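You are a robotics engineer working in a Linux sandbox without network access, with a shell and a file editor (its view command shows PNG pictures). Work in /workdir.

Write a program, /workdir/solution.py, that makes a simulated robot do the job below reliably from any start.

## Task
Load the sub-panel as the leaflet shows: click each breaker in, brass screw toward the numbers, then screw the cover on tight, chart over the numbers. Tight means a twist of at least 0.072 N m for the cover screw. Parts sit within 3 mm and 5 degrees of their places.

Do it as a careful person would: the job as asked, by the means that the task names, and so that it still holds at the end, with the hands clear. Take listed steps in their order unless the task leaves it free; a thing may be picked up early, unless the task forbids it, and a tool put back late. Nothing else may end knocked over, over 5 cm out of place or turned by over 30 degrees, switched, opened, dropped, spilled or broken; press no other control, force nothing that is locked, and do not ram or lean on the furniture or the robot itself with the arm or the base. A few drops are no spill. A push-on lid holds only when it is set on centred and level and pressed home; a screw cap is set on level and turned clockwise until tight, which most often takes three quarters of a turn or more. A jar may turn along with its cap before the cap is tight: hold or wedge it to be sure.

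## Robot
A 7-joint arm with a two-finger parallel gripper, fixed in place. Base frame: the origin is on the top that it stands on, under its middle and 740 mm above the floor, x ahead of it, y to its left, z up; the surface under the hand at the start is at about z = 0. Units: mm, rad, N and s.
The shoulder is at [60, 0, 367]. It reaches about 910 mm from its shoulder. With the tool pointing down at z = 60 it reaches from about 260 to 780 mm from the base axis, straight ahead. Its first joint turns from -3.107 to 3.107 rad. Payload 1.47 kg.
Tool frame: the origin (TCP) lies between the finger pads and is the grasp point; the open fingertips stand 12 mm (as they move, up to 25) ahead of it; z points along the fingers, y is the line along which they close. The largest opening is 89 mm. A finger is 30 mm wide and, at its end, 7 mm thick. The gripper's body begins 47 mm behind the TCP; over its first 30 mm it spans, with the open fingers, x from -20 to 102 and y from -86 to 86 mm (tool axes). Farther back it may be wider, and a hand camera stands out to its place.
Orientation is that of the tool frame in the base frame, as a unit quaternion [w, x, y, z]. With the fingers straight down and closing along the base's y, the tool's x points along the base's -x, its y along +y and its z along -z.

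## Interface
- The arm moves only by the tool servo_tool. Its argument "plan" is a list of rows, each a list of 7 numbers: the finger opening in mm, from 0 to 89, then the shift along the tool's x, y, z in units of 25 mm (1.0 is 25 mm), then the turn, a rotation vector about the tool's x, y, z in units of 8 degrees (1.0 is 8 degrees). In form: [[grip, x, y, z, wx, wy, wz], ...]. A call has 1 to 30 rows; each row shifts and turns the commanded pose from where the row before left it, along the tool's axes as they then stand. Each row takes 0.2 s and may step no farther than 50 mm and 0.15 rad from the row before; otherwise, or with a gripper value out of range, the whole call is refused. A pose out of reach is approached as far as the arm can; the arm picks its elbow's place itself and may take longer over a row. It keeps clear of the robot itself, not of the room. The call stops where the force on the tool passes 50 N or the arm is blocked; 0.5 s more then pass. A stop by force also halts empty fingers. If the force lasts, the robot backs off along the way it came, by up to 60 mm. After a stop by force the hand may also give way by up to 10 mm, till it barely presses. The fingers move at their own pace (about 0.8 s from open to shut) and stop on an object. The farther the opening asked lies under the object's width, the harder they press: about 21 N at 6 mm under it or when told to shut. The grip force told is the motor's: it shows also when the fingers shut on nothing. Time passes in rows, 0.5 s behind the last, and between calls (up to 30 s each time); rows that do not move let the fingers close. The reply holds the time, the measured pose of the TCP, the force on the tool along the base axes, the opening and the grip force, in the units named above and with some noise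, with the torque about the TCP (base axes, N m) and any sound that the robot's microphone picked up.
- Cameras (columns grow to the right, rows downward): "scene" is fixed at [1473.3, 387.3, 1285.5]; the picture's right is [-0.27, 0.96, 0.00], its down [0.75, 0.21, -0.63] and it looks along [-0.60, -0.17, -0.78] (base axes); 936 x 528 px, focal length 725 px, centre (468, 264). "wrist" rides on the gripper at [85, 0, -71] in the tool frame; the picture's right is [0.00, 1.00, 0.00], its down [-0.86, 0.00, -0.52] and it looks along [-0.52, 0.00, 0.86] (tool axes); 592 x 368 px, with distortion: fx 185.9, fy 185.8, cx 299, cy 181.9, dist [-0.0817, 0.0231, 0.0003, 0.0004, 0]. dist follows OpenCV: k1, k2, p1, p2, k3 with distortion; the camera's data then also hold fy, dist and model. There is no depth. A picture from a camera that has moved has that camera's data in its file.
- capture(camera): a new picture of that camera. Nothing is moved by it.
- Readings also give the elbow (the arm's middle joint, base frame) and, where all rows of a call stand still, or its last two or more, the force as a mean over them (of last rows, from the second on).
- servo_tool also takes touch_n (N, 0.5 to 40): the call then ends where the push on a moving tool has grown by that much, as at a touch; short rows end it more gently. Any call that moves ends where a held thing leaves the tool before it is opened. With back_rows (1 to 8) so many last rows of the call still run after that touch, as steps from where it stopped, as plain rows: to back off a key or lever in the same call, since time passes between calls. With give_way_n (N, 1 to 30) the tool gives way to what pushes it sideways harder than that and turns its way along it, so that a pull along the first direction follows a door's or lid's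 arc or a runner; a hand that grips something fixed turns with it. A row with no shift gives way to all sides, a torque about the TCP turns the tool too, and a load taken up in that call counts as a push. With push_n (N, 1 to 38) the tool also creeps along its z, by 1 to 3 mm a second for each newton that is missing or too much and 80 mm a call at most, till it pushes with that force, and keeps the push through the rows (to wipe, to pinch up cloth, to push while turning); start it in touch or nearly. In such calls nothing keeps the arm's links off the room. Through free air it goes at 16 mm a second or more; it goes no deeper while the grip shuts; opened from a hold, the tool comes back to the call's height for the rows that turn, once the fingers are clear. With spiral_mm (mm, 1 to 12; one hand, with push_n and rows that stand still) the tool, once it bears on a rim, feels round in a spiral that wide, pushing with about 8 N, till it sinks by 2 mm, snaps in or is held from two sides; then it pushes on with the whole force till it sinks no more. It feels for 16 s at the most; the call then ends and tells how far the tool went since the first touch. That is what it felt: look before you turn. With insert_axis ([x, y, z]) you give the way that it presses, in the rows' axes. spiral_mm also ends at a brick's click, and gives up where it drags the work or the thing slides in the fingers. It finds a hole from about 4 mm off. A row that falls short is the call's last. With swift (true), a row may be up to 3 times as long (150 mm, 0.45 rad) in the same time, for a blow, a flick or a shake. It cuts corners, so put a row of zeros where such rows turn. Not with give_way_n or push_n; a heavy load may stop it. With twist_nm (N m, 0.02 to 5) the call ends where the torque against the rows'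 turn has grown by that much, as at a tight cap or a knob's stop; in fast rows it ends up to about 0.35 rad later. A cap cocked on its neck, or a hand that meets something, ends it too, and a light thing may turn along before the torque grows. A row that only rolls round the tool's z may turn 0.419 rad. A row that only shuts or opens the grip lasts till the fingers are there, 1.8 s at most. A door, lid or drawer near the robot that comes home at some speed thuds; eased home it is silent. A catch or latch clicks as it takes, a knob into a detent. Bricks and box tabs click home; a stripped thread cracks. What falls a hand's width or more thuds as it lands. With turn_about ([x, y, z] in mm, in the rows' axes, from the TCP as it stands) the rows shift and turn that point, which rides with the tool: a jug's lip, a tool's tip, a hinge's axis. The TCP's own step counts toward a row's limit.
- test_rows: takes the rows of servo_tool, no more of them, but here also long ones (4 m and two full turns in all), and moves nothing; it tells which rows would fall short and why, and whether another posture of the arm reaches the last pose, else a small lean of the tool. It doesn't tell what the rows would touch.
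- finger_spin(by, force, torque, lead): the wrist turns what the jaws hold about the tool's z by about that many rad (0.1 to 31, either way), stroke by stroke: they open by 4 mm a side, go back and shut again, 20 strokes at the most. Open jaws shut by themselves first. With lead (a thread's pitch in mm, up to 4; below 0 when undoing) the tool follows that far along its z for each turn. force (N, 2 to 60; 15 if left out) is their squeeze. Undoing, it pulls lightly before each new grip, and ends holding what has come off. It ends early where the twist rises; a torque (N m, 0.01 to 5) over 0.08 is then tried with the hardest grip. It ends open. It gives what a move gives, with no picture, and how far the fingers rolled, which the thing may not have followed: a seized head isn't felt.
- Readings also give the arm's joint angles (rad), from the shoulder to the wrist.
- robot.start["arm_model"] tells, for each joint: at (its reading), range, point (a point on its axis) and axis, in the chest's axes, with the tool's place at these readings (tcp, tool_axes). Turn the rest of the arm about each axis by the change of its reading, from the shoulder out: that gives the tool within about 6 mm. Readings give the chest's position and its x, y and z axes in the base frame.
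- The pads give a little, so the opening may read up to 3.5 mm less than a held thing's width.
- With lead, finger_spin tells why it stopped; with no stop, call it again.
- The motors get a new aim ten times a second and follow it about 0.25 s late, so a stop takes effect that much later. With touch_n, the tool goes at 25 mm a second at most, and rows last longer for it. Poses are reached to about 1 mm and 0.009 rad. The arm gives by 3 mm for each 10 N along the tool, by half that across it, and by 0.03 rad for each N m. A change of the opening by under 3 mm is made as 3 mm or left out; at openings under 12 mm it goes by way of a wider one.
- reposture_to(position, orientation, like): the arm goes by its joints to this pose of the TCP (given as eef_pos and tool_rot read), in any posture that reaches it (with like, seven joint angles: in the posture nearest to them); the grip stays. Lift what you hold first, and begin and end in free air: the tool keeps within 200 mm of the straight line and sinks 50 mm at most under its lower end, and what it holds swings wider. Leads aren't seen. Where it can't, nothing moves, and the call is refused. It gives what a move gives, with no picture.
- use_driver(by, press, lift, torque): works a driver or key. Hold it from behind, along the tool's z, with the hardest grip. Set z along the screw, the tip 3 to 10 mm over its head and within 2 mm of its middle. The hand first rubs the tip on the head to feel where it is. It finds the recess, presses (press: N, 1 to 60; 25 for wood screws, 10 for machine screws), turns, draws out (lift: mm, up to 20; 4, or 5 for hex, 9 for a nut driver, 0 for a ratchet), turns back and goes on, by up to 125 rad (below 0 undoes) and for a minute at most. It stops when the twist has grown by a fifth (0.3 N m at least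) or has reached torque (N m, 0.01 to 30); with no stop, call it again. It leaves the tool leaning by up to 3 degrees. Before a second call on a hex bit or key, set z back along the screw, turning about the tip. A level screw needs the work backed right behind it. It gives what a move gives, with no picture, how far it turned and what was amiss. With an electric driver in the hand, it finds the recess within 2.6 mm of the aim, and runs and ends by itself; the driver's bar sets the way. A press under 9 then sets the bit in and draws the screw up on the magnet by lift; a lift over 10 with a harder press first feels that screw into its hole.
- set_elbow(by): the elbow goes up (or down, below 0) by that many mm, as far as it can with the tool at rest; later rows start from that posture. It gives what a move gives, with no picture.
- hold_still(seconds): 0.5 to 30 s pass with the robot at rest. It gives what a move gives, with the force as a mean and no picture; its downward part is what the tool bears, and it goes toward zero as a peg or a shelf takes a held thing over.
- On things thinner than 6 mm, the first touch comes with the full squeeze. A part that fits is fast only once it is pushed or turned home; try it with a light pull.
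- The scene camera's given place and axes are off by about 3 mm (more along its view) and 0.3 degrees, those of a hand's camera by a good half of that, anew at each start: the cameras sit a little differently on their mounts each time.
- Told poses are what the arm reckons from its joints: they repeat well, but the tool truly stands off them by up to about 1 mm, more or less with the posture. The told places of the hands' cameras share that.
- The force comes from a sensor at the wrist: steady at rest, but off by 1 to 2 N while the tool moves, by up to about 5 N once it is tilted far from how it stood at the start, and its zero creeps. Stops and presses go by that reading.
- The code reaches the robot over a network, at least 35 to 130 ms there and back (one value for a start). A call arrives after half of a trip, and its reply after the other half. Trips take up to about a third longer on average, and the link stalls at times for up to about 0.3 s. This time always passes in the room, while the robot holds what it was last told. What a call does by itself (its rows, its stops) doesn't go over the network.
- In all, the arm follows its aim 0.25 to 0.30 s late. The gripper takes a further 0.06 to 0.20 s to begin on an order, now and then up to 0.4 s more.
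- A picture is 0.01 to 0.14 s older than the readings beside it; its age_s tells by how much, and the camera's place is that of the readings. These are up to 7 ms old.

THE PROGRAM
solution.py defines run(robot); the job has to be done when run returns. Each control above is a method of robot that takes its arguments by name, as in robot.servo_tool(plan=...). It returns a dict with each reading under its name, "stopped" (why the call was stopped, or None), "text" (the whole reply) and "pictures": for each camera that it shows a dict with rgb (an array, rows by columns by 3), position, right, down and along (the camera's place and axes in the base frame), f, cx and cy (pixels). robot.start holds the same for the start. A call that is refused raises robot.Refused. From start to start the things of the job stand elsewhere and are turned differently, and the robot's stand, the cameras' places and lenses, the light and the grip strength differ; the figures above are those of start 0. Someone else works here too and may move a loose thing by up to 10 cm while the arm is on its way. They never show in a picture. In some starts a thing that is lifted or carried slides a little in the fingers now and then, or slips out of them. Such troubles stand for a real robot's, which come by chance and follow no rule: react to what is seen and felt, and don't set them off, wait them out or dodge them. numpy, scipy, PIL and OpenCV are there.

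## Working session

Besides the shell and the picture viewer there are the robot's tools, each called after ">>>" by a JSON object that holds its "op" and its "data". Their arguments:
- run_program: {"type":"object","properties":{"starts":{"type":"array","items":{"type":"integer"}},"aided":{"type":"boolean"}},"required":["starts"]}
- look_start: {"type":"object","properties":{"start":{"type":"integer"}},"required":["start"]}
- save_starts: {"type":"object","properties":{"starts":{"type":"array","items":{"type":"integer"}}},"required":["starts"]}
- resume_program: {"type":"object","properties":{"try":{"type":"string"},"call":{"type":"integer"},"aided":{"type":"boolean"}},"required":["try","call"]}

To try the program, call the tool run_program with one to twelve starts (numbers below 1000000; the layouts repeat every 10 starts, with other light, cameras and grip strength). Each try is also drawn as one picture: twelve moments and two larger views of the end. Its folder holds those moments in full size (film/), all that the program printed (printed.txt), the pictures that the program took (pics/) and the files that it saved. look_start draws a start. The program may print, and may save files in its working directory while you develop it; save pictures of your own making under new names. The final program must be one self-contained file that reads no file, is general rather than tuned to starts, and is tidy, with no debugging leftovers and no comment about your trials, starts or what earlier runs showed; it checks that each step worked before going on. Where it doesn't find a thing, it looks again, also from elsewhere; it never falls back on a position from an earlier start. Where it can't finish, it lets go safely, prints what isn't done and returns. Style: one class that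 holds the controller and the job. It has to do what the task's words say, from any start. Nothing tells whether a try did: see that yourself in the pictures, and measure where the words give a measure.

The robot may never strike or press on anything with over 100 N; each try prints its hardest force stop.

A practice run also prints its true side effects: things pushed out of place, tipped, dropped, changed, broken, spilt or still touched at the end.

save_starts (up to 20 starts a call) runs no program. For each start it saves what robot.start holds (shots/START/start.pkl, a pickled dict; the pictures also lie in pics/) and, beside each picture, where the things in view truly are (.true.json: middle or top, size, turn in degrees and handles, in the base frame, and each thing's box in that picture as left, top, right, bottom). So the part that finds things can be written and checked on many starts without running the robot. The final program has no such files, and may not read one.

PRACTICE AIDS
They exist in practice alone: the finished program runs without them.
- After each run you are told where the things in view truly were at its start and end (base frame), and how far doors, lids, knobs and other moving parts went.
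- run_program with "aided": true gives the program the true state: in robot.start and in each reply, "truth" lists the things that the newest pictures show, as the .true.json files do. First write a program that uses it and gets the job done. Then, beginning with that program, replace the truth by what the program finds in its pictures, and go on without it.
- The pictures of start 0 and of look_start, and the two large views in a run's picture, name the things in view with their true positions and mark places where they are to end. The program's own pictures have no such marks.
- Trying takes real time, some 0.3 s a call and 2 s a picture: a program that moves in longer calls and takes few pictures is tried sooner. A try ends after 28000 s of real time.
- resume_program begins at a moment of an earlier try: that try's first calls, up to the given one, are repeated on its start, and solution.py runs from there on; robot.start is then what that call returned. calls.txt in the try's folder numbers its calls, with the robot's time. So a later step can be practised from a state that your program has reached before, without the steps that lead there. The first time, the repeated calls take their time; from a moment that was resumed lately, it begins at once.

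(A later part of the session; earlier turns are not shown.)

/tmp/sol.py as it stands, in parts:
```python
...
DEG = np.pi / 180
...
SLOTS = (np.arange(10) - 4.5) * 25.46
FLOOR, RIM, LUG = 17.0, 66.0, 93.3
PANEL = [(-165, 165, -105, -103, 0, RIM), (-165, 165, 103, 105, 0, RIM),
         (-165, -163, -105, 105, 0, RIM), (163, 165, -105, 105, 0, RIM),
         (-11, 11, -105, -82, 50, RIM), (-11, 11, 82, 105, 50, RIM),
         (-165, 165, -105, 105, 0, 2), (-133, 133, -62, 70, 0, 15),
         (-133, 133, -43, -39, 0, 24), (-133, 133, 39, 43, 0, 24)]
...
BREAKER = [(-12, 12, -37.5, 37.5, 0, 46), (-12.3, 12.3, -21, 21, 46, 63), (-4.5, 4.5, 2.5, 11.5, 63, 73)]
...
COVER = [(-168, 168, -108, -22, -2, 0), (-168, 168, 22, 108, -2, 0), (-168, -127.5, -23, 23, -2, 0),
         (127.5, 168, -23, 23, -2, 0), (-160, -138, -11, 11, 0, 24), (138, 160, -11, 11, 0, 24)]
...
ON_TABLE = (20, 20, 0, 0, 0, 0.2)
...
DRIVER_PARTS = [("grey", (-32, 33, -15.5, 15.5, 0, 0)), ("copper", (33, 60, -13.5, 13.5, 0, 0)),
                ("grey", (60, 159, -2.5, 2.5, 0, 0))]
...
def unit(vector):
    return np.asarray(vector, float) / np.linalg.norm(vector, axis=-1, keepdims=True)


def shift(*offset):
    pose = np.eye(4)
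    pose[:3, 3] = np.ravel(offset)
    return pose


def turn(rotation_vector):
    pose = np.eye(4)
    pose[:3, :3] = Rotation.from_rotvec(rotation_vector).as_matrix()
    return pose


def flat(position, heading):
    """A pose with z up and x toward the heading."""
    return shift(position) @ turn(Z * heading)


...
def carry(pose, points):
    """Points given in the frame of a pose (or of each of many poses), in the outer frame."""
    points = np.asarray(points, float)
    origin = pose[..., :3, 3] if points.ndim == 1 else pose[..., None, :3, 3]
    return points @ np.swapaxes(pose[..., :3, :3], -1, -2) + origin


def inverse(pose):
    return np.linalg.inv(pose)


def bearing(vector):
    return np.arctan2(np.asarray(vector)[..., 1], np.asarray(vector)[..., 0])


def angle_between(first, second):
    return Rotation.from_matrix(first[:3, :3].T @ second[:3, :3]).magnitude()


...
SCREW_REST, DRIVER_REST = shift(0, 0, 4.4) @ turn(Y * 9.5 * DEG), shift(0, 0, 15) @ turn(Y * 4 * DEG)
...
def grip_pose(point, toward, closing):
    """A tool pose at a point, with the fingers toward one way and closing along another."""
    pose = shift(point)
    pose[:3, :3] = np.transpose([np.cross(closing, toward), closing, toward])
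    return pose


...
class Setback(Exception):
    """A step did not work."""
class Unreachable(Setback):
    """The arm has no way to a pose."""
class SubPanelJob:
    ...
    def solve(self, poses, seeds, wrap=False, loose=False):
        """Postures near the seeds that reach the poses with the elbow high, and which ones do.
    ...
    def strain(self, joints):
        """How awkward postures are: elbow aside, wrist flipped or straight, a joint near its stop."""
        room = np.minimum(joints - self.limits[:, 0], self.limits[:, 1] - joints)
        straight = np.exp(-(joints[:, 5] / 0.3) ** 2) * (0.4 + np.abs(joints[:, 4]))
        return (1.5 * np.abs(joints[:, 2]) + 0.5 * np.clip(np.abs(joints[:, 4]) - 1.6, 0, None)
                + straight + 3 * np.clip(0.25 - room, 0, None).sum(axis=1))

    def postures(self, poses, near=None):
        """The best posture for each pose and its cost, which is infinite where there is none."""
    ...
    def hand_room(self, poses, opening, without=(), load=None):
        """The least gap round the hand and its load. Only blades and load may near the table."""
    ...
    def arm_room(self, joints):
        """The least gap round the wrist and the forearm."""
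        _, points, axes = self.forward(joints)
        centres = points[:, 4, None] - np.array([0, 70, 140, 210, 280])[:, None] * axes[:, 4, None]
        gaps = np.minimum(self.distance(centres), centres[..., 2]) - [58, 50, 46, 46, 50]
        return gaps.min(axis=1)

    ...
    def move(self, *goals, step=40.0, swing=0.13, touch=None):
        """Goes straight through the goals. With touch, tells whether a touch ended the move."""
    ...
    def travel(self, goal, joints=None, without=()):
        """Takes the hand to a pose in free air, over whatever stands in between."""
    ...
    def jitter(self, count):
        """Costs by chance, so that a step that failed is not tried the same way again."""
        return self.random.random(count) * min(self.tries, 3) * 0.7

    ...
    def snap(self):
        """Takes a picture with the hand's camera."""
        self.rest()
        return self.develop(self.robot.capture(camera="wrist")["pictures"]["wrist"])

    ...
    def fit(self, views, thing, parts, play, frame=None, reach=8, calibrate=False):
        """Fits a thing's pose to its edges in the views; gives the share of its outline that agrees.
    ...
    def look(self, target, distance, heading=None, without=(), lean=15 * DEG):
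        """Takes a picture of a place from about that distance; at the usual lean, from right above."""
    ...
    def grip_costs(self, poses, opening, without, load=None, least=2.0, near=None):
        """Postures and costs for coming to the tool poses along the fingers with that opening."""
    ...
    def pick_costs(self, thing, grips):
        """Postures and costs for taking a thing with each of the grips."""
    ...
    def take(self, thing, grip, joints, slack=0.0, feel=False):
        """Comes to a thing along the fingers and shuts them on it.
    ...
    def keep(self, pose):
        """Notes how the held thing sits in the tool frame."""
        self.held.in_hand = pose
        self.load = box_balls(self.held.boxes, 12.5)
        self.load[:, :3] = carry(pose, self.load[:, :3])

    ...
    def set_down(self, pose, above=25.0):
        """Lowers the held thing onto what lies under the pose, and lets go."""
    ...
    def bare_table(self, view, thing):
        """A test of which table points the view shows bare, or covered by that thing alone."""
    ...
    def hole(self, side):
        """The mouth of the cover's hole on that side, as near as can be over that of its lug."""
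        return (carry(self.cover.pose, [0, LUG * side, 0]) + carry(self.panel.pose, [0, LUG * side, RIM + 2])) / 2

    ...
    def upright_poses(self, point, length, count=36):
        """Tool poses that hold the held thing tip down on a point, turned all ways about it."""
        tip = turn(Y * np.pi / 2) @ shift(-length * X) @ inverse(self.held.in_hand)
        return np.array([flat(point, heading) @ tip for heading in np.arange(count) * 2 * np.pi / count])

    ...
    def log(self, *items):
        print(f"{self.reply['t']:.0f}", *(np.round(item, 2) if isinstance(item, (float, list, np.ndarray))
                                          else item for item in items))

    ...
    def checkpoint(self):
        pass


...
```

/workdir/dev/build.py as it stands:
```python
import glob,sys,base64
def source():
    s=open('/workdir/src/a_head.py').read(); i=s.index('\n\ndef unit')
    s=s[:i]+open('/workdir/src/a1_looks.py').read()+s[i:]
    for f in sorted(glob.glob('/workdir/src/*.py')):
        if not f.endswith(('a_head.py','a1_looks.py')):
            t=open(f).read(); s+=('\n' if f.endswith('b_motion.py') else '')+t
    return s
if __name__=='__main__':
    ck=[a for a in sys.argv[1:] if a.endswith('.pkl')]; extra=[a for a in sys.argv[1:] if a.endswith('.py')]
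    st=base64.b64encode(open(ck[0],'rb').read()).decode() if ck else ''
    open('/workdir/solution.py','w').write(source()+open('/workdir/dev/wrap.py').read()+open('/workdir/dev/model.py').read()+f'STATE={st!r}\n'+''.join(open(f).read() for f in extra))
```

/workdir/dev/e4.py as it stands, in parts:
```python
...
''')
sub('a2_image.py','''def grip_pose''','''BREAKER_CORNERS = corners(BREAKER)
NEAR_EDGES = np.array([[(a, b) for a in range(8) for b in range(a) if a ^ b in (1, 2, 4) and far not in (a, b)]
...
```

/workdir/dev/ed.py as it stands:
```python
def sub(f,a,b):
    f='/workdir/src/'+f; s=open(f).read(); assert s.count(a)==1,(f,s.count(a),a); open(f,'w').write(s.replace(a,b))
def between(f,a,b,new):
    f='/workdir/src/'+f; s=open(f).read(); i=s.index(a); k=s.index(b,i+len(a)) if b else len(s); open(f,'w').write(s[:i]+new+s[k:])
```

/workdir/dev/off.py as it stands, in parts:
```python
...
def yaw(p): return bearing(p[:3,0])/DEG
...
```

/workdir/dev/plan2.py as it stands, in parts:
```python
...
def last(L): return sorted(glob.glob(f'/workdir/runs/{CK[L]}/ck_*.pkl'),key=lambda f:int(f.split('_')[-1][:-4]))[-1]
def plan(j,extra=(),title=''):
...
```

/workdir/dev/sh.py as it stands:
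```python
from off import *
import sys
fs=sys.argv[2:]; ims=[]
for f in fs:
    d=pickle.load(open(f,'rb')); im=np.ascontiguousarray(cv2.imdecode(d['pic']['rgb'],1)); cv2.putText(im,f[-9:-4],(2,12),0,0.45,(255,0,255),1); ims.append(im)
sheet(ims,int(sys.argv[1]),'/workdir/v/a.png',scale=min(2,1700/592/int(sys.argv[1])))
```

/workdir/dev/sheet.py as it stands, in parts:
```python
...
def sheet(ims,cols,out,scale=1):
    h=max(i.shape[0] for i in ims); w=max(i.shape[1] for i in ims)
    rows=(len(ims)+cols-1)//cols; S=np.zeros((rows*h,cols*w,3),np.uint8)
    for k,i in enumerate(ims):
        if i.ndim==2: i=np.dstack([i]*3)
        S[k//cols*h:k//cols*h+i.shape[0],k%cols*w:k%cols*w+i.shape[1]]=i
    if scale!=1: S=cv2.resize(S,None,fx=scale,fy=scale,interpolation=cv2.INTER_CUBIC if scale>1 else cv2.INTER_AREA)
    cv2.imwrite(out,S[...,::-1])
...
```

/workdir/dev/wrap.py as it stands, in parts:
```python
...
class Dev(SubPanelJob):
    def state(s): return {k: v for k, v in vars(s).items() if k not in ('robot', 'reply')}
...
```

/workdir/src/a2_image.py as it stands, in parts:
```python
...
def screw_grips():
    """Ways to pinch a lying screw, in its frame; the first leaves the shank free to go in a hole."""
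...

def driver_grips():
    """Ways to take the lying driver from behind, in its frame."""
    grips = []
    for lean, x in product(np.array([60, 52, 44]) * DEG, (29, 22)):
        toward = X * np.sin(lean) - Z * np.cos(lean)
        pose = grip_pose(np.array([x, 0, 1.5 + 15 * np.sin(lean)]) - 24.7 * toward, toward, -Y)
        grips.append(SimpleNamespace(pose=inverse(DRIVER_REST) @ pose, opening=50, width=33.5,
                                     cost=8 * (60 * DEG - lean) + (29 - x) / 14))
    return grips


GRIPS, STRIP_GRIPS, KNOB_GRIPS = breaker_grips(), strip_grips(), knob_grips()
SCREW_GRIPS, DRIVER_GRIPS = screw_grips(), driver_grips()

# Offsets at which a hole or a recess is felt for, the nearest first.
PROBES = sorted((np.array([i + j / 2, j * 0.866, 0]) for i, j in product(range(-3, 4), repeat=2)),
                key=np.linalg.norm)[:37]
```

View /workdir/v/a.png

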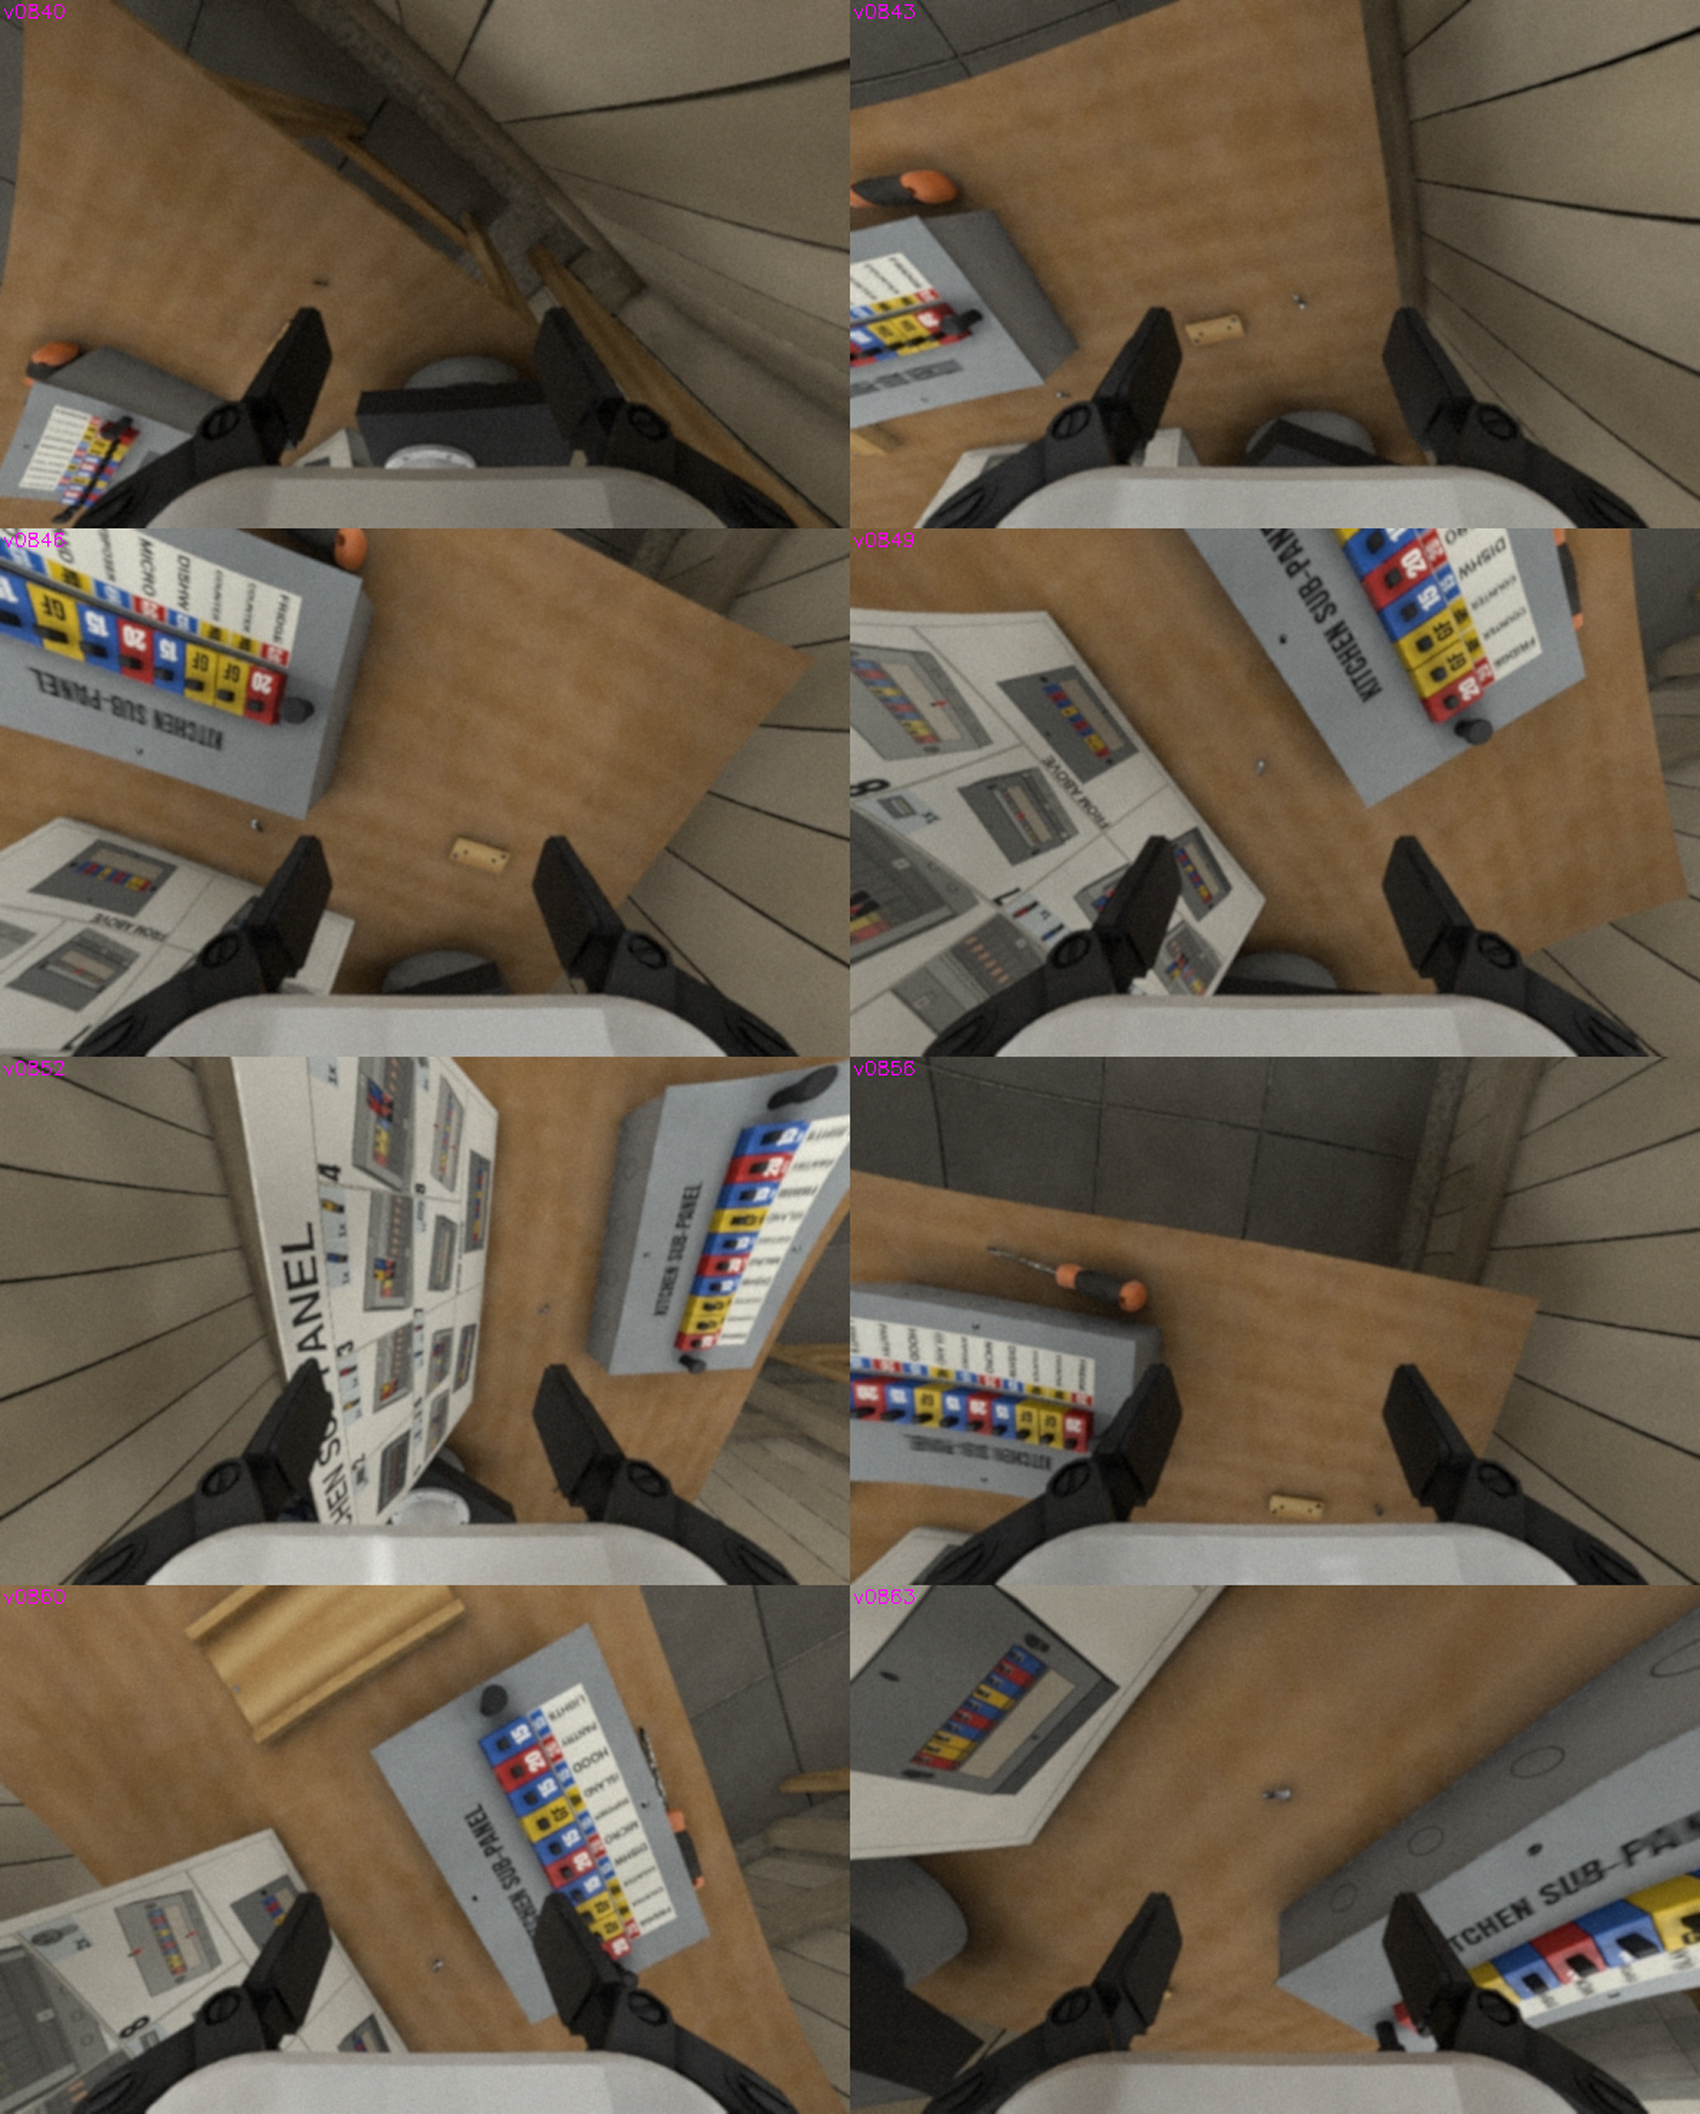

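```bash
cd /workdir/dev; d=../runs/027_start35; python3 sh.py 2 $d/v0881.pkl $d/v0899.pkl $d/v0942.pkl $d/v0957.pkl; sed -n '38,66p' $d/trace.txt | cut -c1-220
```

```text
873 servo_tool {'plan': (1, [0.0, 0.0, -0.6], 22.0)} t=1319.1 eef_pos=[430.1, 87.2, 26.3] ft_force=[0.5, 0.6, 0.9] torque=[-0.08, 0.08, -0.01] opening=21.7
874 servo_tool {'plan': (1, [0.0, 0.0, 0.0], 0.0)} t=1320.2 eef_pos=[430.1, 87.2, 26.3] ft_force=[0.4, 0.8, 0.2] torque=[-0.12, 0.07, 0.0] opening=8.7
875 servo_tool {'plan': (2, [0.1, 0.0, -20.0], 0.0)} t=1321.7 eef_pos=[429.1, 87.5, 45.7] ft_force=[0.6, 0.9, 0.0] torque=[-0.13, 0.1, 0.0] opening=8.7
876 reposture_to {} t=1323.5 eef_pos=[475.0, 128.0, 55.5] ft_force=[0.6, 0.3, -0.1] torque=[-0.04, 0.09, -0.02] opening=8.7
877 reposture_to {} t=1325.2 eef_pos=[512.7, 137.4, 91.2] ft_force=[0.8, 0.6, 0.1] torque=[-0.04, 0.08, -0.06] opening=8.7
878 reposture_to {} t=1326.8 eef_pos=[537.5, 111.1, 118.6] ft_force=[0.7, 1.1, 0.8] torque=[0.05, 0.01, -0.06] opening=8.7
879 reposture_to {} t=1327.8 eef_pos=[542.8, 102.9, 123.5] ft_force=[0.7, 1.3, 0.9] torque=[0.1, -0.01, -0.06] opening=8.7
880 hold_still {'seconds': 0.5} t=1328.8 eef_pos=[542.7, 103.1, 123.3] ft_force=[0.9, 1.3, 0.6] torque=[0.07, 0.0, -0.09] opening=8.7
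881 capture {'camera': 'wrist'}
882 servo_tool {'plan': (3, [-21.2, 0.0, 3.4], 0.0)} t=1330.1 eef_pos=[543.2, 103.7, 101.9] ft_force=[0.8, 1.6, 1.0] torque=[0.11, -0.01, -0.07] opening=8.7
883 servo_tool {'plan': (1, [-0.2, 0.5, -0.1], 0.0)} t=1330.9 eef_pos=[541.9, 103.5, 101.6] ft_force=[0.8, 1.6, 0.6] torque=[0.06, 0.01, -0.06] opening=8.7
884 servo_tool {'plan': (1, [-0.0, -0.7, -0.5], 0.0)} t=1331.6 eef_pos=[543.0, 104.3, 101.5] ft_force=[0.6, 1.6, 0.7] torque=[0.07, -0.01, -0.04] opening=8.7
885 servo_tool {'plan': (1, [0.2, 0.2, 0.4], 0.0)} t=1332.4 eef_pos=[543.0, 104.3, 101.6] ft_force=[0.7, 1.6, 0.7] torque=[0.06, -0.01, -0.05] opening=8.7
886 servo_tool {'plan': (1, [0.1, 0.2, 0.4], 0.0)} t=1333.2 eef_pos=[541.9, 103.4, 101.6] ft_force=[0.8, 1.6, 0.6] torque=[0.05, 0.0, -0.07] opening=8.7
887 servo_tool {'plan': (13, [-12.3, 0.0, 2.0], 0.0), 'touch_n': 2} t=1335.0 eef_pos=[542.4, 103.3, 98.2] ft_force=[0.7, 1.4, 1.3] torque=[0.09, -0.01, -0.04] opening=8.7 stopped=stopped in row 6: the force on the tool c
888 servo_tool {'plan': (1, [3.4, 0.0, -0.6], 0.0)} t=1335.8 eef_pos=[542.1, 103.4, 101.3] ft_force=[0.9, 1.4, 0.7] torque=[0.08, 0.0, -0.09] opening=8.7
889 servo_tool {'plan': (1, [-0.2, 0.5, -1.5], 0.0)} t=1336.5 eef_pos=[542.5, 104.5, 101.3] ft_force=[0.8, 1.3, 0.5] torque=[0.06, 0.01, -0.07] opening=8.7
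890 servo_tool {'plan': (1, [0.3, 0.4, -0.3], 0.0)} t=1337.3 eef_pos=[541.5, 105.0, 102.3] ft_force=[0.8, 1.4, 0.5] torque=[0.05, 0.0, -0.07] opening=8.7
891 servo_tool {'plan': (1, [-0.6, -0.7, 0.1], 0.0)} t=1338.2 eef_pos=[543.2, 105.3, 101.4] ft_force=[1.0, 1.7, 1.1] torque=[0.12, -0.01, -0.09] opening=8.7
892 servo_tool {'plan': (1, [0.4, 1.0, 0.6], 0.0)} t=1339.0 eef_pos=[540.9, 104.3, 101.9] ft_force=[0.9, 1.4, 0.8] torque=[0.09, -0.01, -0.09] opening=8.7
893 servo_tool {'plan': (1, [-0.4, -1.1, -0.7], 0.0)} t=1339.7 eef_pos=[542.4, 105.5, 101.4] ft_force=[1.0, 1.5, 1.1] torque=[0.14, -0.01, -0.09] opening=8.7
894 servo_tool {'plan': (13, [-12.3, 0.0, 2.0], 0.0), 'touch_n': 2} t=1341.3 eef_pos=[542.9, 105.4, 98.1] ft_force=[0.8, 1.5, 1.8] torque=[0.11, -0.01, -0.05] opening=8.7 stopped=stopped in row 5: the force on the tool c
895 servo_tool {'plan': (1, [3.5, -0.0, -0.6], 0.0)} t=1342.1 eef_pos=[542.2, 105.1, 101.5] ft_force=[0.7, 1.4, 0.8] torque=[0.09, -0.01, -0.06] opening=8.7
896 servo_tool {'plan': (1, [0.4, 0.3, 2.5], 0.0)} t=1342.9 eef_pos=[542.0, 102.8, 101.5] ft_force=[0.8, 1.7, 1.0] torque=[0.12, -0.02, -0.06] opening=8.7
897 servo_tool {'plan': (13, [-12.3, 0.0, 2.0], 0.0), 'touch_n': 2} t=1346.3 eef_pos=[542.6, 101.7, 89.9] ft_force=[0.8, 1.6, 0.7] torque=[0.08, -0.01, -0.03] opening=8.7 stopped=stopped in row 13: the force on the tool 
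898 hold_still {'seconds': 0.5} t=1347.3 eef_pos=[541.7, 101.7, 90.6] ft_force=[1.6, 1.2, 1.1] torque=[0.08, -0.03, -0.04] opening=8.7
899 capture {'camera': 'wrist'}
900 servo_tool {'plan': (1, [0.0, 0.0, 0.0], 22.0)} t=1348.4 eef_pos=[541.6, 101.6, 90.5] ft_force=[0.6, 1.5, 0.7] torque=[0.08, 0.0, -0.05] opening=22.0
901 servo_tool {'plan': (3, [0.0, 0.0, -45.0], 22.0)} t=1349.5 eef_pos=[550.0, 145.8, 97.9] ft_force=[0.9, 1.3, 0.7] torque=[0.07, 0.01, -0.08] opening=22.0
```

View /workdir/v/a.png

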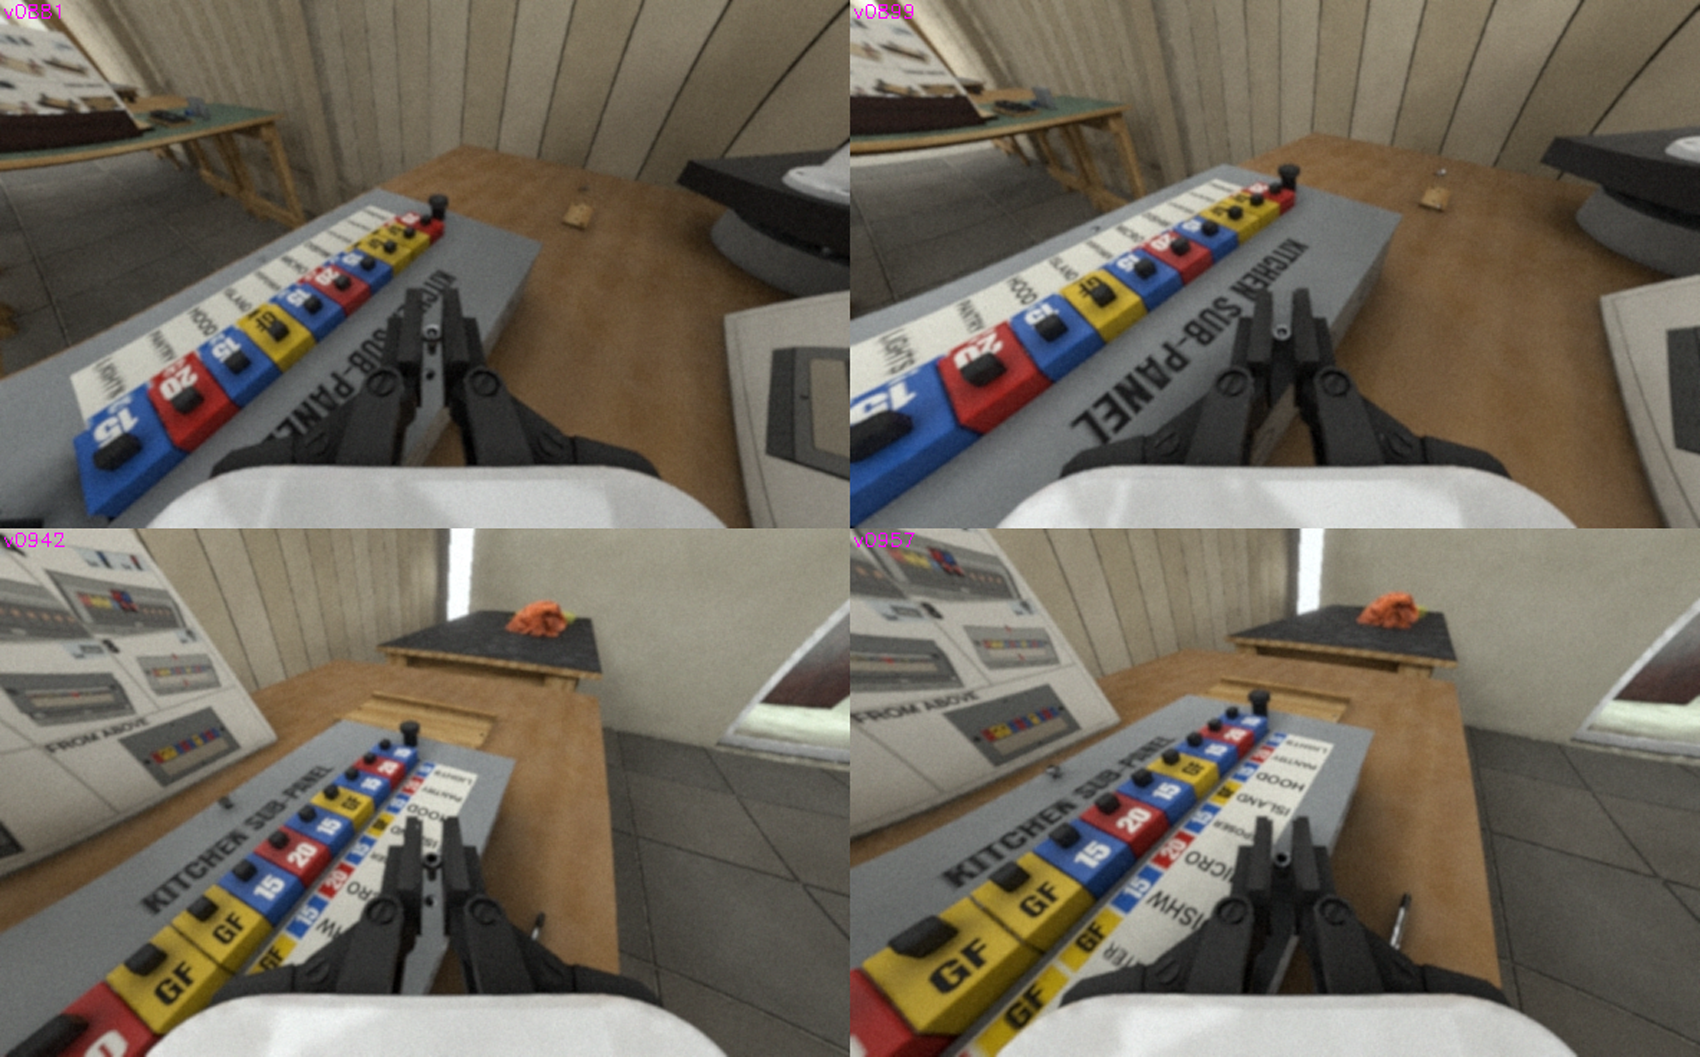

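```bash
cd /workdir/dev; cat > t24.py <<'E'
from plan2 import *
def G(lean,x,way):
    toward = X*np.sin(lean)-Z*np.cos(lean)
    pose = grip_pose(np.array([x,0,1.5+15*np.sin(lean)])-24.7*toward, toward, -Y*way)
    return SimpleNamespace(pose=inverse(DRIVER_REST)@pose, opening=46, width=33.5, cost=0)
ims=[]
for L in range(10):
    j=state(last(L)); j.breakers=[]; j.tries=0; j.shunned=[]; j.filled=10
    j.panel.boxes=PANEL+[tuple(np.add(box, np.repeat([x, 0, FLOOR], 2))) for x in SLOTS for box in BREAKER]
    j.cover.boxes=COVER; j.cover.pose=j.panel.pose@shift(0,0,68)
    rel=inverse(j.panel.pose)@j.driver.pose
    print('L',L,'driver',j.driver.pose[:2,3],'in panel',rel[:2,3],round(yaw(rel)),'holes',j.hole(1)[:2],j.hole(-1)[:2])
    ims.append(plan(j,title=str(L))[20:480,20:400])
    for lean,x,way in ((60,29,1),(52,26,1),(44,22,1),(35,18,1),(25,12,1),(0,0,1),(0,0,-1),(25,12,-1)):
        g=G(lean*DEG,x,way); j.held=None
        c=j.pick_costs(j.driver,[g])[1][0]; room=j.hand_room(j.driver.pose@g.pose,46,[j.driver])[0]
        j.held=j.driver; j.keep(inverse(g.pose)); out=[]
        for side in (1,-1):
            poses=j.upright_poses(j.hole(side)+2*Z,159); q,cc=j.postures(poses,j.joints)
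            ok=np.isfinite(cc)&(j.hand_room(poses,33)>10)
            # continuous run, clockwise from above
            n=np.zeros(36); alive=ok.copy(); cur=q.copy()
            for s in range(1,24):
                nxt,r=j.solve(np.roll(poses,s,0),cur); alive&=r&(np.abs(nxt-cur).max(1)<0.6)&(j.arm_room(nxt)>5)&(np.roll(j.hand_room(poses,33),s)>10); n+=alive; cur=nxt
            out.append(int(n.max()*10))
        print('   ',lean,way,'pick',round(c,1),'room',round(room,1),'cones',out)
sheet(ims,5,'/workdir/v/a.png')
E
python3 t24.py
```

```text
L 0 driver [692. -76.] in panel [ -53.58 -176.97] 7 holes [539.52 153.49] [671.04  21.12]
    60 1 pick 2.4 room 5.7 cones [230, 160]
    52 1 pick 3.0 room 2.5 cones [230, 110]
    44 1 pick 2.9 room 2.7 cones [230, 110]
    35 1 pick 2.2 room 5.2 cones [140, 120]
    25 1 pick 1.8 room 8.3 cones [130, 90]
    0 1 pick 1.6 room 8.0 cones [110, 90]
    0 -1 pick 1.2 room 8.0 cones [110, 120]
    25 -1 pick 1.3 room 8.3 cones [160, 120]
L 1 driver [616. -72.] in panel [-108.55 -166.45] -4 holes [510.01 188.8 ] [641.49  56.39]
    60 1 pick inf room -12.0 cones [230, 230]
    52 1 pick inf room -12.0 cones [230, 160]
    44 1 pick inf room -7.5 cones [230, 120]
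    35 1 pick inf room -0.9 cones [160, 110]
    25 1 pick inf room 1.0 cones [130, 100]
    0 1 pick inf room 1.5 cones [120, 100]
    0 -1 pick inf room 1.5 cones [110, 120]
    25 -1 pick inf room 1.0 cones [160, 140]
L 2 driver [ 416. -412.] in panel [-215.06  139.7 ] -87 holes [ 441.19 -193.44] [ 626.9  -175.22]
    60 1 pick 1.5 room 18.6 cones [230, 180]
    52 1 pick 1.5 room 19.7 cones [230, 120]
    44 1 pick 1.5 room 20.5 cones [230, 110]
    35 1 pick 1.5 room 21.6 cones [230, 130]
    25 1 pick 1.5 room 23.9 cones [230, 100]
    0 1 pick 1.1 room 19.0 cones [140, 90]
    0 -1 pick 0.8 room 19.0 cones [110, 90]
    25 -1 pick 1.0 room 23.9 cones [170, 130]
L 3 driver [712. -92.] in panel [  -2.73 -152.96] -4 holes [539.47  83.74] [671.66 -47.96]
    60 1 pick inf room -10.1 cones [230, 160]
    52 1 pick inf room -11.2 cones [230, 150]
    44 1 pick inf room -9.0 cones [230, 120]
    35 1 pick inf room -9.0 cones [160, 120]
    25 1 pick inf room -9.0 cones [130, 100]
    0 1 pick inf room -9.0 cones [110, 90]
    0 -1 pick inf room -9.0 cones [110, 120]
    25 -1 pick inf room -9.0 cones [160, 120]
L 4 driver [668. -32.] in panel [ -37.04 -174.67] 11 holes [508.99 186.86] [638.31  52.33]
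    60 1 pick 1.8 room 6.6 cones [230, 230]
    52 1 pick 2.3 room 3.4 cones [230, 160]
    44 1 pick 2.3 room 3.3 cones [230, 120]
    35 1 pick 1.9 room 5.4 cones [180, 110]
    25 1 pick 1.5 room 8.2 cones [130, 100]
    0 1 pick 1.2 room 7.3 cones [120, 100]
    0 -1 pick 1.5 room 7.3 cones [110, 120]
    25 -1 pick 1.5 room 8.2 cones [150, 130]
L 5 driver [ 636. -156.] in panel [-101.18 -144.74] -7 holes [538.93  83.74] [671.04 -48.04]
    60 1 pick inf room -16.9 cones [230, 160]
    52 1 pick inf room -18.6 cones [230, 150]
    44 1 pick inf room -10.9 cones [230, 120]
    35 1 pick inf room -7.4 cones [160, 120]
    25 1 pick inf room -9.0 cones [130, 100]
    0 1 pick inf room -6.6 cones [110, 90]
    0 -1 pick inf room -6.6 cones [90, 110]
    25 -1 pick inf room -9.0 cones [130, 100]
L 6 driver [ 668. -164.] in panel [ -83.88 -186.37] 15 holes [539.02  97.94] [666.07 -38.72]
    60 1 pick 1.6 room 18.6 cones [230, 170]
    52 1 pick 1.5 room 18.5 cones [230, 150]
    44 1 pick 1.5 room 17.8 cones [230, 120]
    35 1 pick 1.4 room 18.0 cones [160, 100]
    25 1 pick 1.4 room 18.8 cones [130, 100]
    0 1 pick 1.3 room 14.8 cones [110, 90]
    0 -1 pick 0.8 room 14.8 cones [90, 120]
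    25 -1 pick 0.9 room 18.8 cones [160, 120]
L 7 driver [ 632. -148.] in panel [ -96.69 -152.69] -1 holes [537.26  98.75] [663.23 -38.91]
    60 1 pick inf room -9.0 cones [230, 170]
    52 1 pick inf room -11.2 cones [230, 150]
    44 1 pick inf room -9.0 cones [230, 120]
    35 1 pick inf room -9.0 cones [160, 100]
    25 1 pick inf room -9.0 cones [130, 100]
    0 1 pick inf room -9.0 cones [120, 90]
    0 -1 pick inf room -9.0 cones [100, 120]
    25 -1 pick inf room -9.0 cones [150, 120]
L 8 driver [ 656. -140.] in panel [ 209.51 -157.48] 85 holes [678.28 186.02] [549.16  51.31]
    60 1 pick 1.0 room 18.6 cones [140, 230]
    52 1 pick 0.9 room 22.2 cones [130, 230]
    44 1 pick 0.9 room 25.3 cones [100, 230]
    35 1 pick 0.8 room 28.1 cones [80, 160]
    25 1 pick 0.9 room 30.1 cones [90, 130]
    0 1 pick 0.7 room 30.4 cones [70, 120]
    0 -1 pick 1.2 room 30.4 cones [70, 110]
    25 -1 pick 1.3 room 30.1 cones [90, 130]
L 9 driver [624. -72.] in panel [ -49.86 -177.12] 7 holes [467.72 154.25] [599.85  22.49]
    60 1 pick 2.0 room 5.6 cones [230, 230]
    52 1 pick 2.6 room 2.4 cones [230, 230]
    44 1 pick 2.5 room 2.6 cones [230, 140]
    35 1 pick 1.9 room 5.2 cones [230, 130]
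    25 1 pick 1.6 room 8.3 cones [230, 110]
    0 1 pick 1.2 room 8.0 cones [130, 100]
    0 -1 pick 1.4 room 8.0 cones [110, 100]
    25 -1 pick 1.5 room 8.3 cones [170, 140]
```

View /workdir/v/a.png

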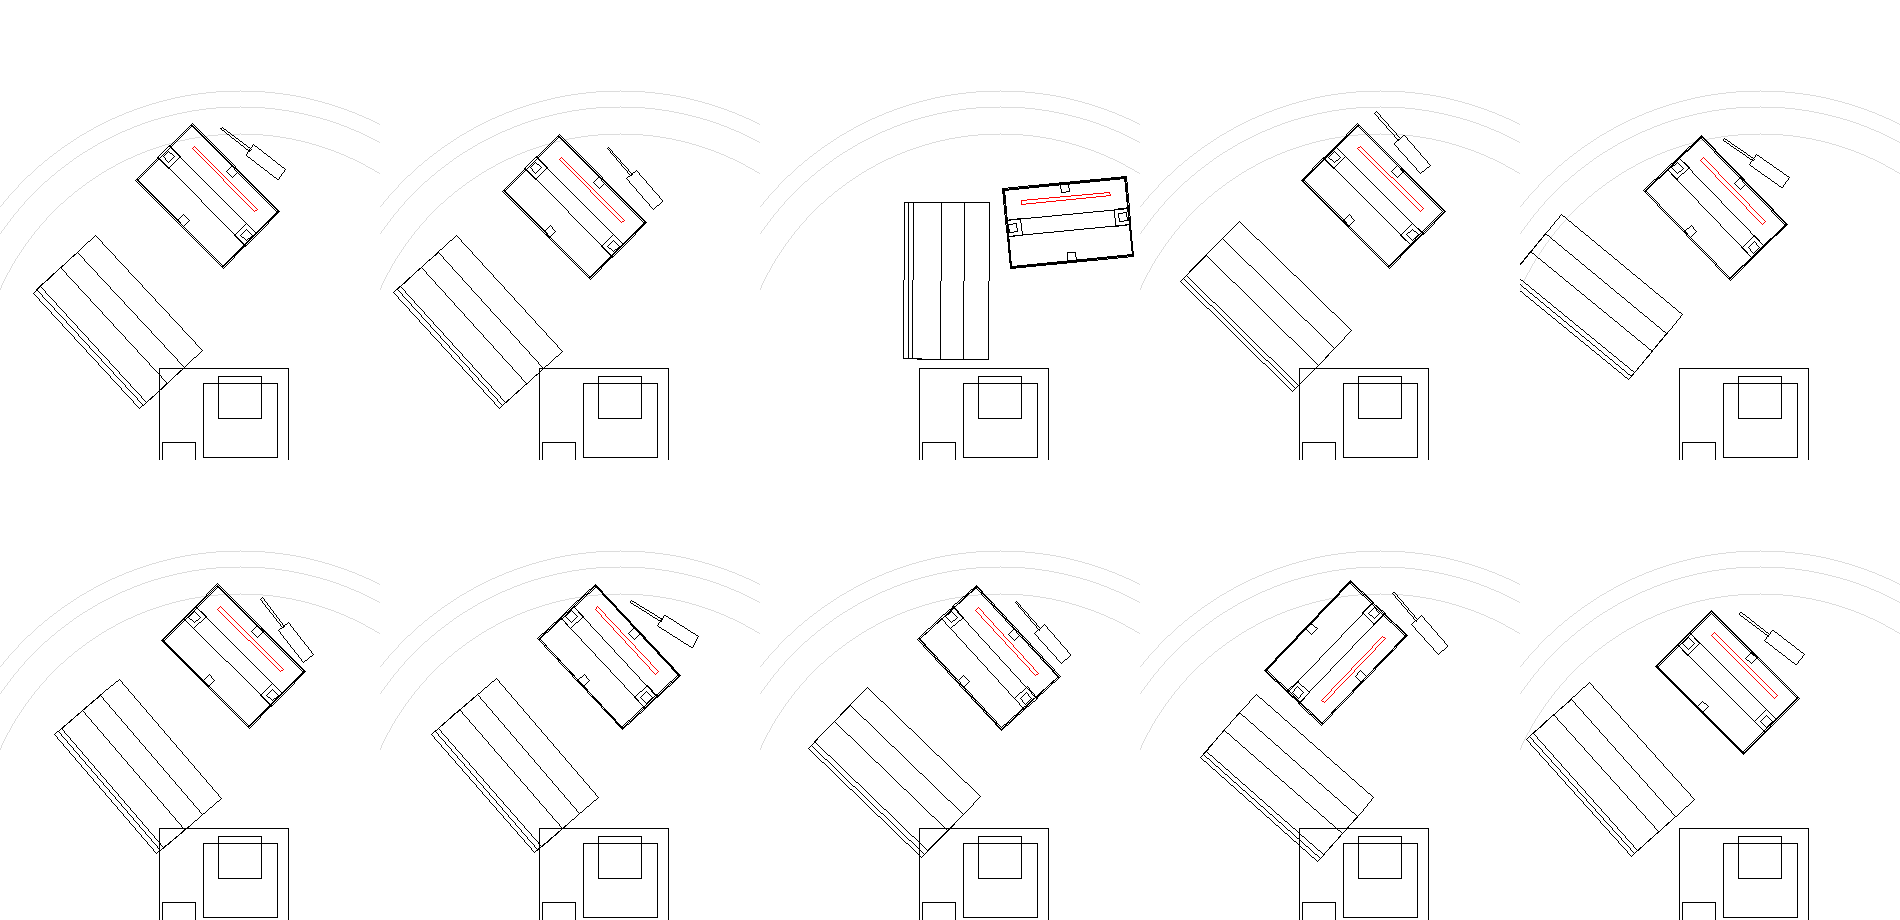

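```bash
cd /workdir/dev; cat > /tmp/e.py <<'E'
from ed import *
between('a2_image.py','def driver_grips','GRIPS, STRIP_GRIPS','''def driver_grips():
    """Ways to take the lying driver from behind, in its frame."""
    grips = []
    for lean, x in product(np.array([60, 52, 44]) * DEG, (29, 22)):
        toward = X * np.sin(lean) - Z * np.cos(lean)
        pose = grip_pose(np.array([x, 0, 1.5 + 15 * np.sin(lean)]) - 24.7 * toward, toward, -Y)
        grips.append(SimpleNamespace(pose=inverse(DRIVER_REST) @ pose, opening=48, width=33.5,
                                     cost=8 * (60 * DEG - lean) + (29 - x) / 14))
    return grips


def shift_grips():
    """Ways to pinch the driver's handle or shaft from above, leaning away from what stands by."""
    grips = []
    for (x, width), roll, way in product(((8, 33.5), (82, 5)), np.arange(-2, 3) * 10 * DEG, (1, -1)):
        frame = shift(carry(DRIVER_REST, x * X)) @ turn(X * roll)
        depth = min((frame[2, 3] - 1.5 - (width / 2 + 12) * abs(np.sin(roll))) / np.cos(roll), 10)
        pose = frame @ grip_pose((25 - depth) * Z, -Z, way * Y)
        grips.append(SimpleNamespace(pose=inverse(DRIVER_REST) @ pose, opening=width + 11, width=width,
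                                     cost=x / 60 + 3 * abs(roll)))
    return grips


''')
sub('a2_image.py','SCREW_GRIPS, DRIVER_GRIPS = screw_grips(), driver_grips()','SCREW_GRIPS, DRIVER_GRIPS, SHIFT_GRIPS = screw_grips(), driver_grips(), shift_grips()')
open('/workdir/src/i_driver.py','w').write('''
    # ------------------------------------------------------------------------------------ driver

    def see_driver(self):
        """Looks closely at the driver; gives the view."""
        before = self.driver.pose
        view = self.look(carry(before, 50 * X), 210, bearing(before[:3, 0]), [self.driver])
        agreement = max(self.fit([view], self.driver, DRIVER_PARTS, ON_TABLE, reach=reach) for reach in (7, 3))
        self.log("driver", agreement, (inverse(before) @ self.driver.pose)[:3, 3], self.driver.pose[:3, 3])
        if agreement < 0.45:
            raise Setback("the driver is not where it was")
        return view

    def freer_pose(self, view):
        """The nearest pose on bare table in which the driver can be taken from behind."""
        start = self.driver.pose
        poses = np.array([flat(start[:3, 3] * [1, 1, 0] + [x, y, 0], bearing(start[:3, 0]) + angle) @ DRIVER_REST
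                          for x, y, angle in product(range(-160, 161, 8), range(-160, 161, 8), np.arange(-3, 4) * 7 * DEG)])
        body = np.array(list(product(range(-55, 166, 10), (-15, 0, 15), [0])))
        poses = poses[self.bare_table(view, self.driver)(carry(poses, body)).all(axis=1)]
        costs = np.linalg.norm(carry(poses, body[[1, -2]]) - carry(start, body[[1, -2]]), axis=2).max(axis=1) / 8
        order = np.argsort(costs)[:1500]
        poses, costs = poses[order], costs[order]
        grip = DRIVER_GRIPS[0]
        some = np.flatnonzero(self.hand_room(poses @ grip.pose, grip.opening, [self.driver]) > 7)[:60]
        if len(some):
            costs = costs[some] + self.grip_costs(poses[some] @ grip.pose, grip.opening, [self.driver], least=7)[1]
            if np.isfinite(costs.min()):
                return poses[some[costs.argmin()]]
        raise Setback("no free place for the driver")

    def shift_driver(self, goal):
        """Moves the lying driver to a pose, just over the table where the way is free."""
        joints, costs = self.pick_costs(self.driver, SHIFT_GRIPS)
        for k in np.flatnonzero(np.isfinite(costs)):
            grip = SHIFT_GRIPS[k]
            costs[k] += self.grip_costs(np.array([goal @ grip.pose]), grip.opening, [self.driver], near=joints[k])[1][0]
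        if not np.isfinite(costs.min()):
            raise Setback("no way to shift the driver")
        grip = SHIFT_GRIPS[costs.argmin()]
        self.log("shift", grip.width, grip.pose[:3, 2], (inverse(self.driver.pose) @ goal)[:3, 3])
        self.take(self.driver, grip, joints[costs.argmin()], slack=3)
        start, end = shift(10 * Z) @ self.pose, shift(10 * Z) @ goal @ inverse(self.driver.in_hand)
        if angle_between(start, end) < 0.5 and self.hand_room(
                np.linspace(start, end, 12), self.opening, load=self.load).min() > 1:
            self.move(start, end, step=8, swing=0.05)
        else:
            self.travel(shift(15 * Z) @ end)
        self.set_down(goal, 10)

    def take_driver(self):
        """Takes the driver from behind, after making room for the hand where that is needed."""
        for _ in range(3):
            view = self.see_driver()
            joints, costs = self.pick_costs(self.driver, DRIVER_GRIPS)
            if np.isfinite(costs.min()):
                self.take(self.driver, DRIVER_GRIPS[costs.argmin()], joints[costs.argmin()], slack=3)
                self.log("took", self.opening, self.driver.grip.pose[:3, 2])
                self.move(shift(20 * Z) @ self.aim, step=8)
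                self.snap()
                return
            self.shift_driver(self.freer_pose(view))
        raise Setback("no way to take the driver")

    def over_screw(self, side):
        """Stands the held driver over a screw; gives the pose with its tip on the cover, and how far it can turn."""
        poses = self.upright_poses(self.hole(side), 159)
        first, costs = self.postures(shift(30 * Z) @ poses)
        joints, free, spans = first, np.isfinite(costs), np.zeros(len(poses))
        for k in range(17):
            after, reached = self.solve(np.roll(poses, k, axis=0), joints)
            free &= reached & (np.abs(after - joints).max(axis=1) < 0.5) & (self.arm_room(after) > 5)
            joints, spans = after, np.where(free, k * 10 * DEG, spans)
            costs += free * self.strain(after) / 8
        best = np.argmin(costs - 8 * spans + self.jitter(len(poses)))
        if spans[best] < 100 * DEG:
            raise Unreachable("the driver cannot be turned there")
        self.travel(shift(30 * Z) @ poses[best], first[best])
        return poses[best], spans[best]
''')
E
PYTHONPATH=. python3 /tmp/e.py
cat > x1.py <<'E'
def experiment(j):
    j.tries=0; j.shunned=[]
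    j.take_driver(); j.checkpoint()
    tool,span=j.over_screw(1); j.log('over',span/DEG,j.joints); j.snap(); j.checkpoint()
    out=unit(tool[:3,0]*[1,1,0]); side=np.cross(Z,out)
    for a,b in [(x,0) for x in range(-9,10)]+[(0,y) for y in range(-7,8)]:
        p=shift(out*a+side*b+7*Z)@tool
        j.move(p,step=10)
        j.move(shift(-12*Z)@p,step=0.8,touch=2)
        d=(j.pose-tool)[:3,3]; tip=carry(j.pose@j.driver.in_hand,159*X)-j.hole(1)
        j.log('probe',a,b,[tip@out,tip@side,tip[2]],j.reply['ft_force'])
        j.move(shift((p[2,3]-j.aim[2,3])*Z)@j.aim)
    j.move(shift(30*Z)@j.aim); j.snap()
E
python3 build.py ../runs/027_start35/ck_1053.pkl x1.py; python3 -c "
from off import *
for g in SHIFT_GRIPS[::2]: print(g.width,(DRIVER_REST@g.pose@shift(25*Z))[:3,3])"
```

```text
33.5 [ 7.98 -1.13 11.33]
33.5 [ 7.98 -1.4   6.49]
33.5 [7.98 0.   4.44]
33.5 [7.98 1.4  6.49]
33.5 [ 7.98  1.13 11.33]
5 [81.8  -1.03  6.46]
5 [81.8  -0.93  4.02]
5 [81.8  0.   1.5]
5 [81.8   0.93  4.02]
5 [81.8   1.03  6.46]
```

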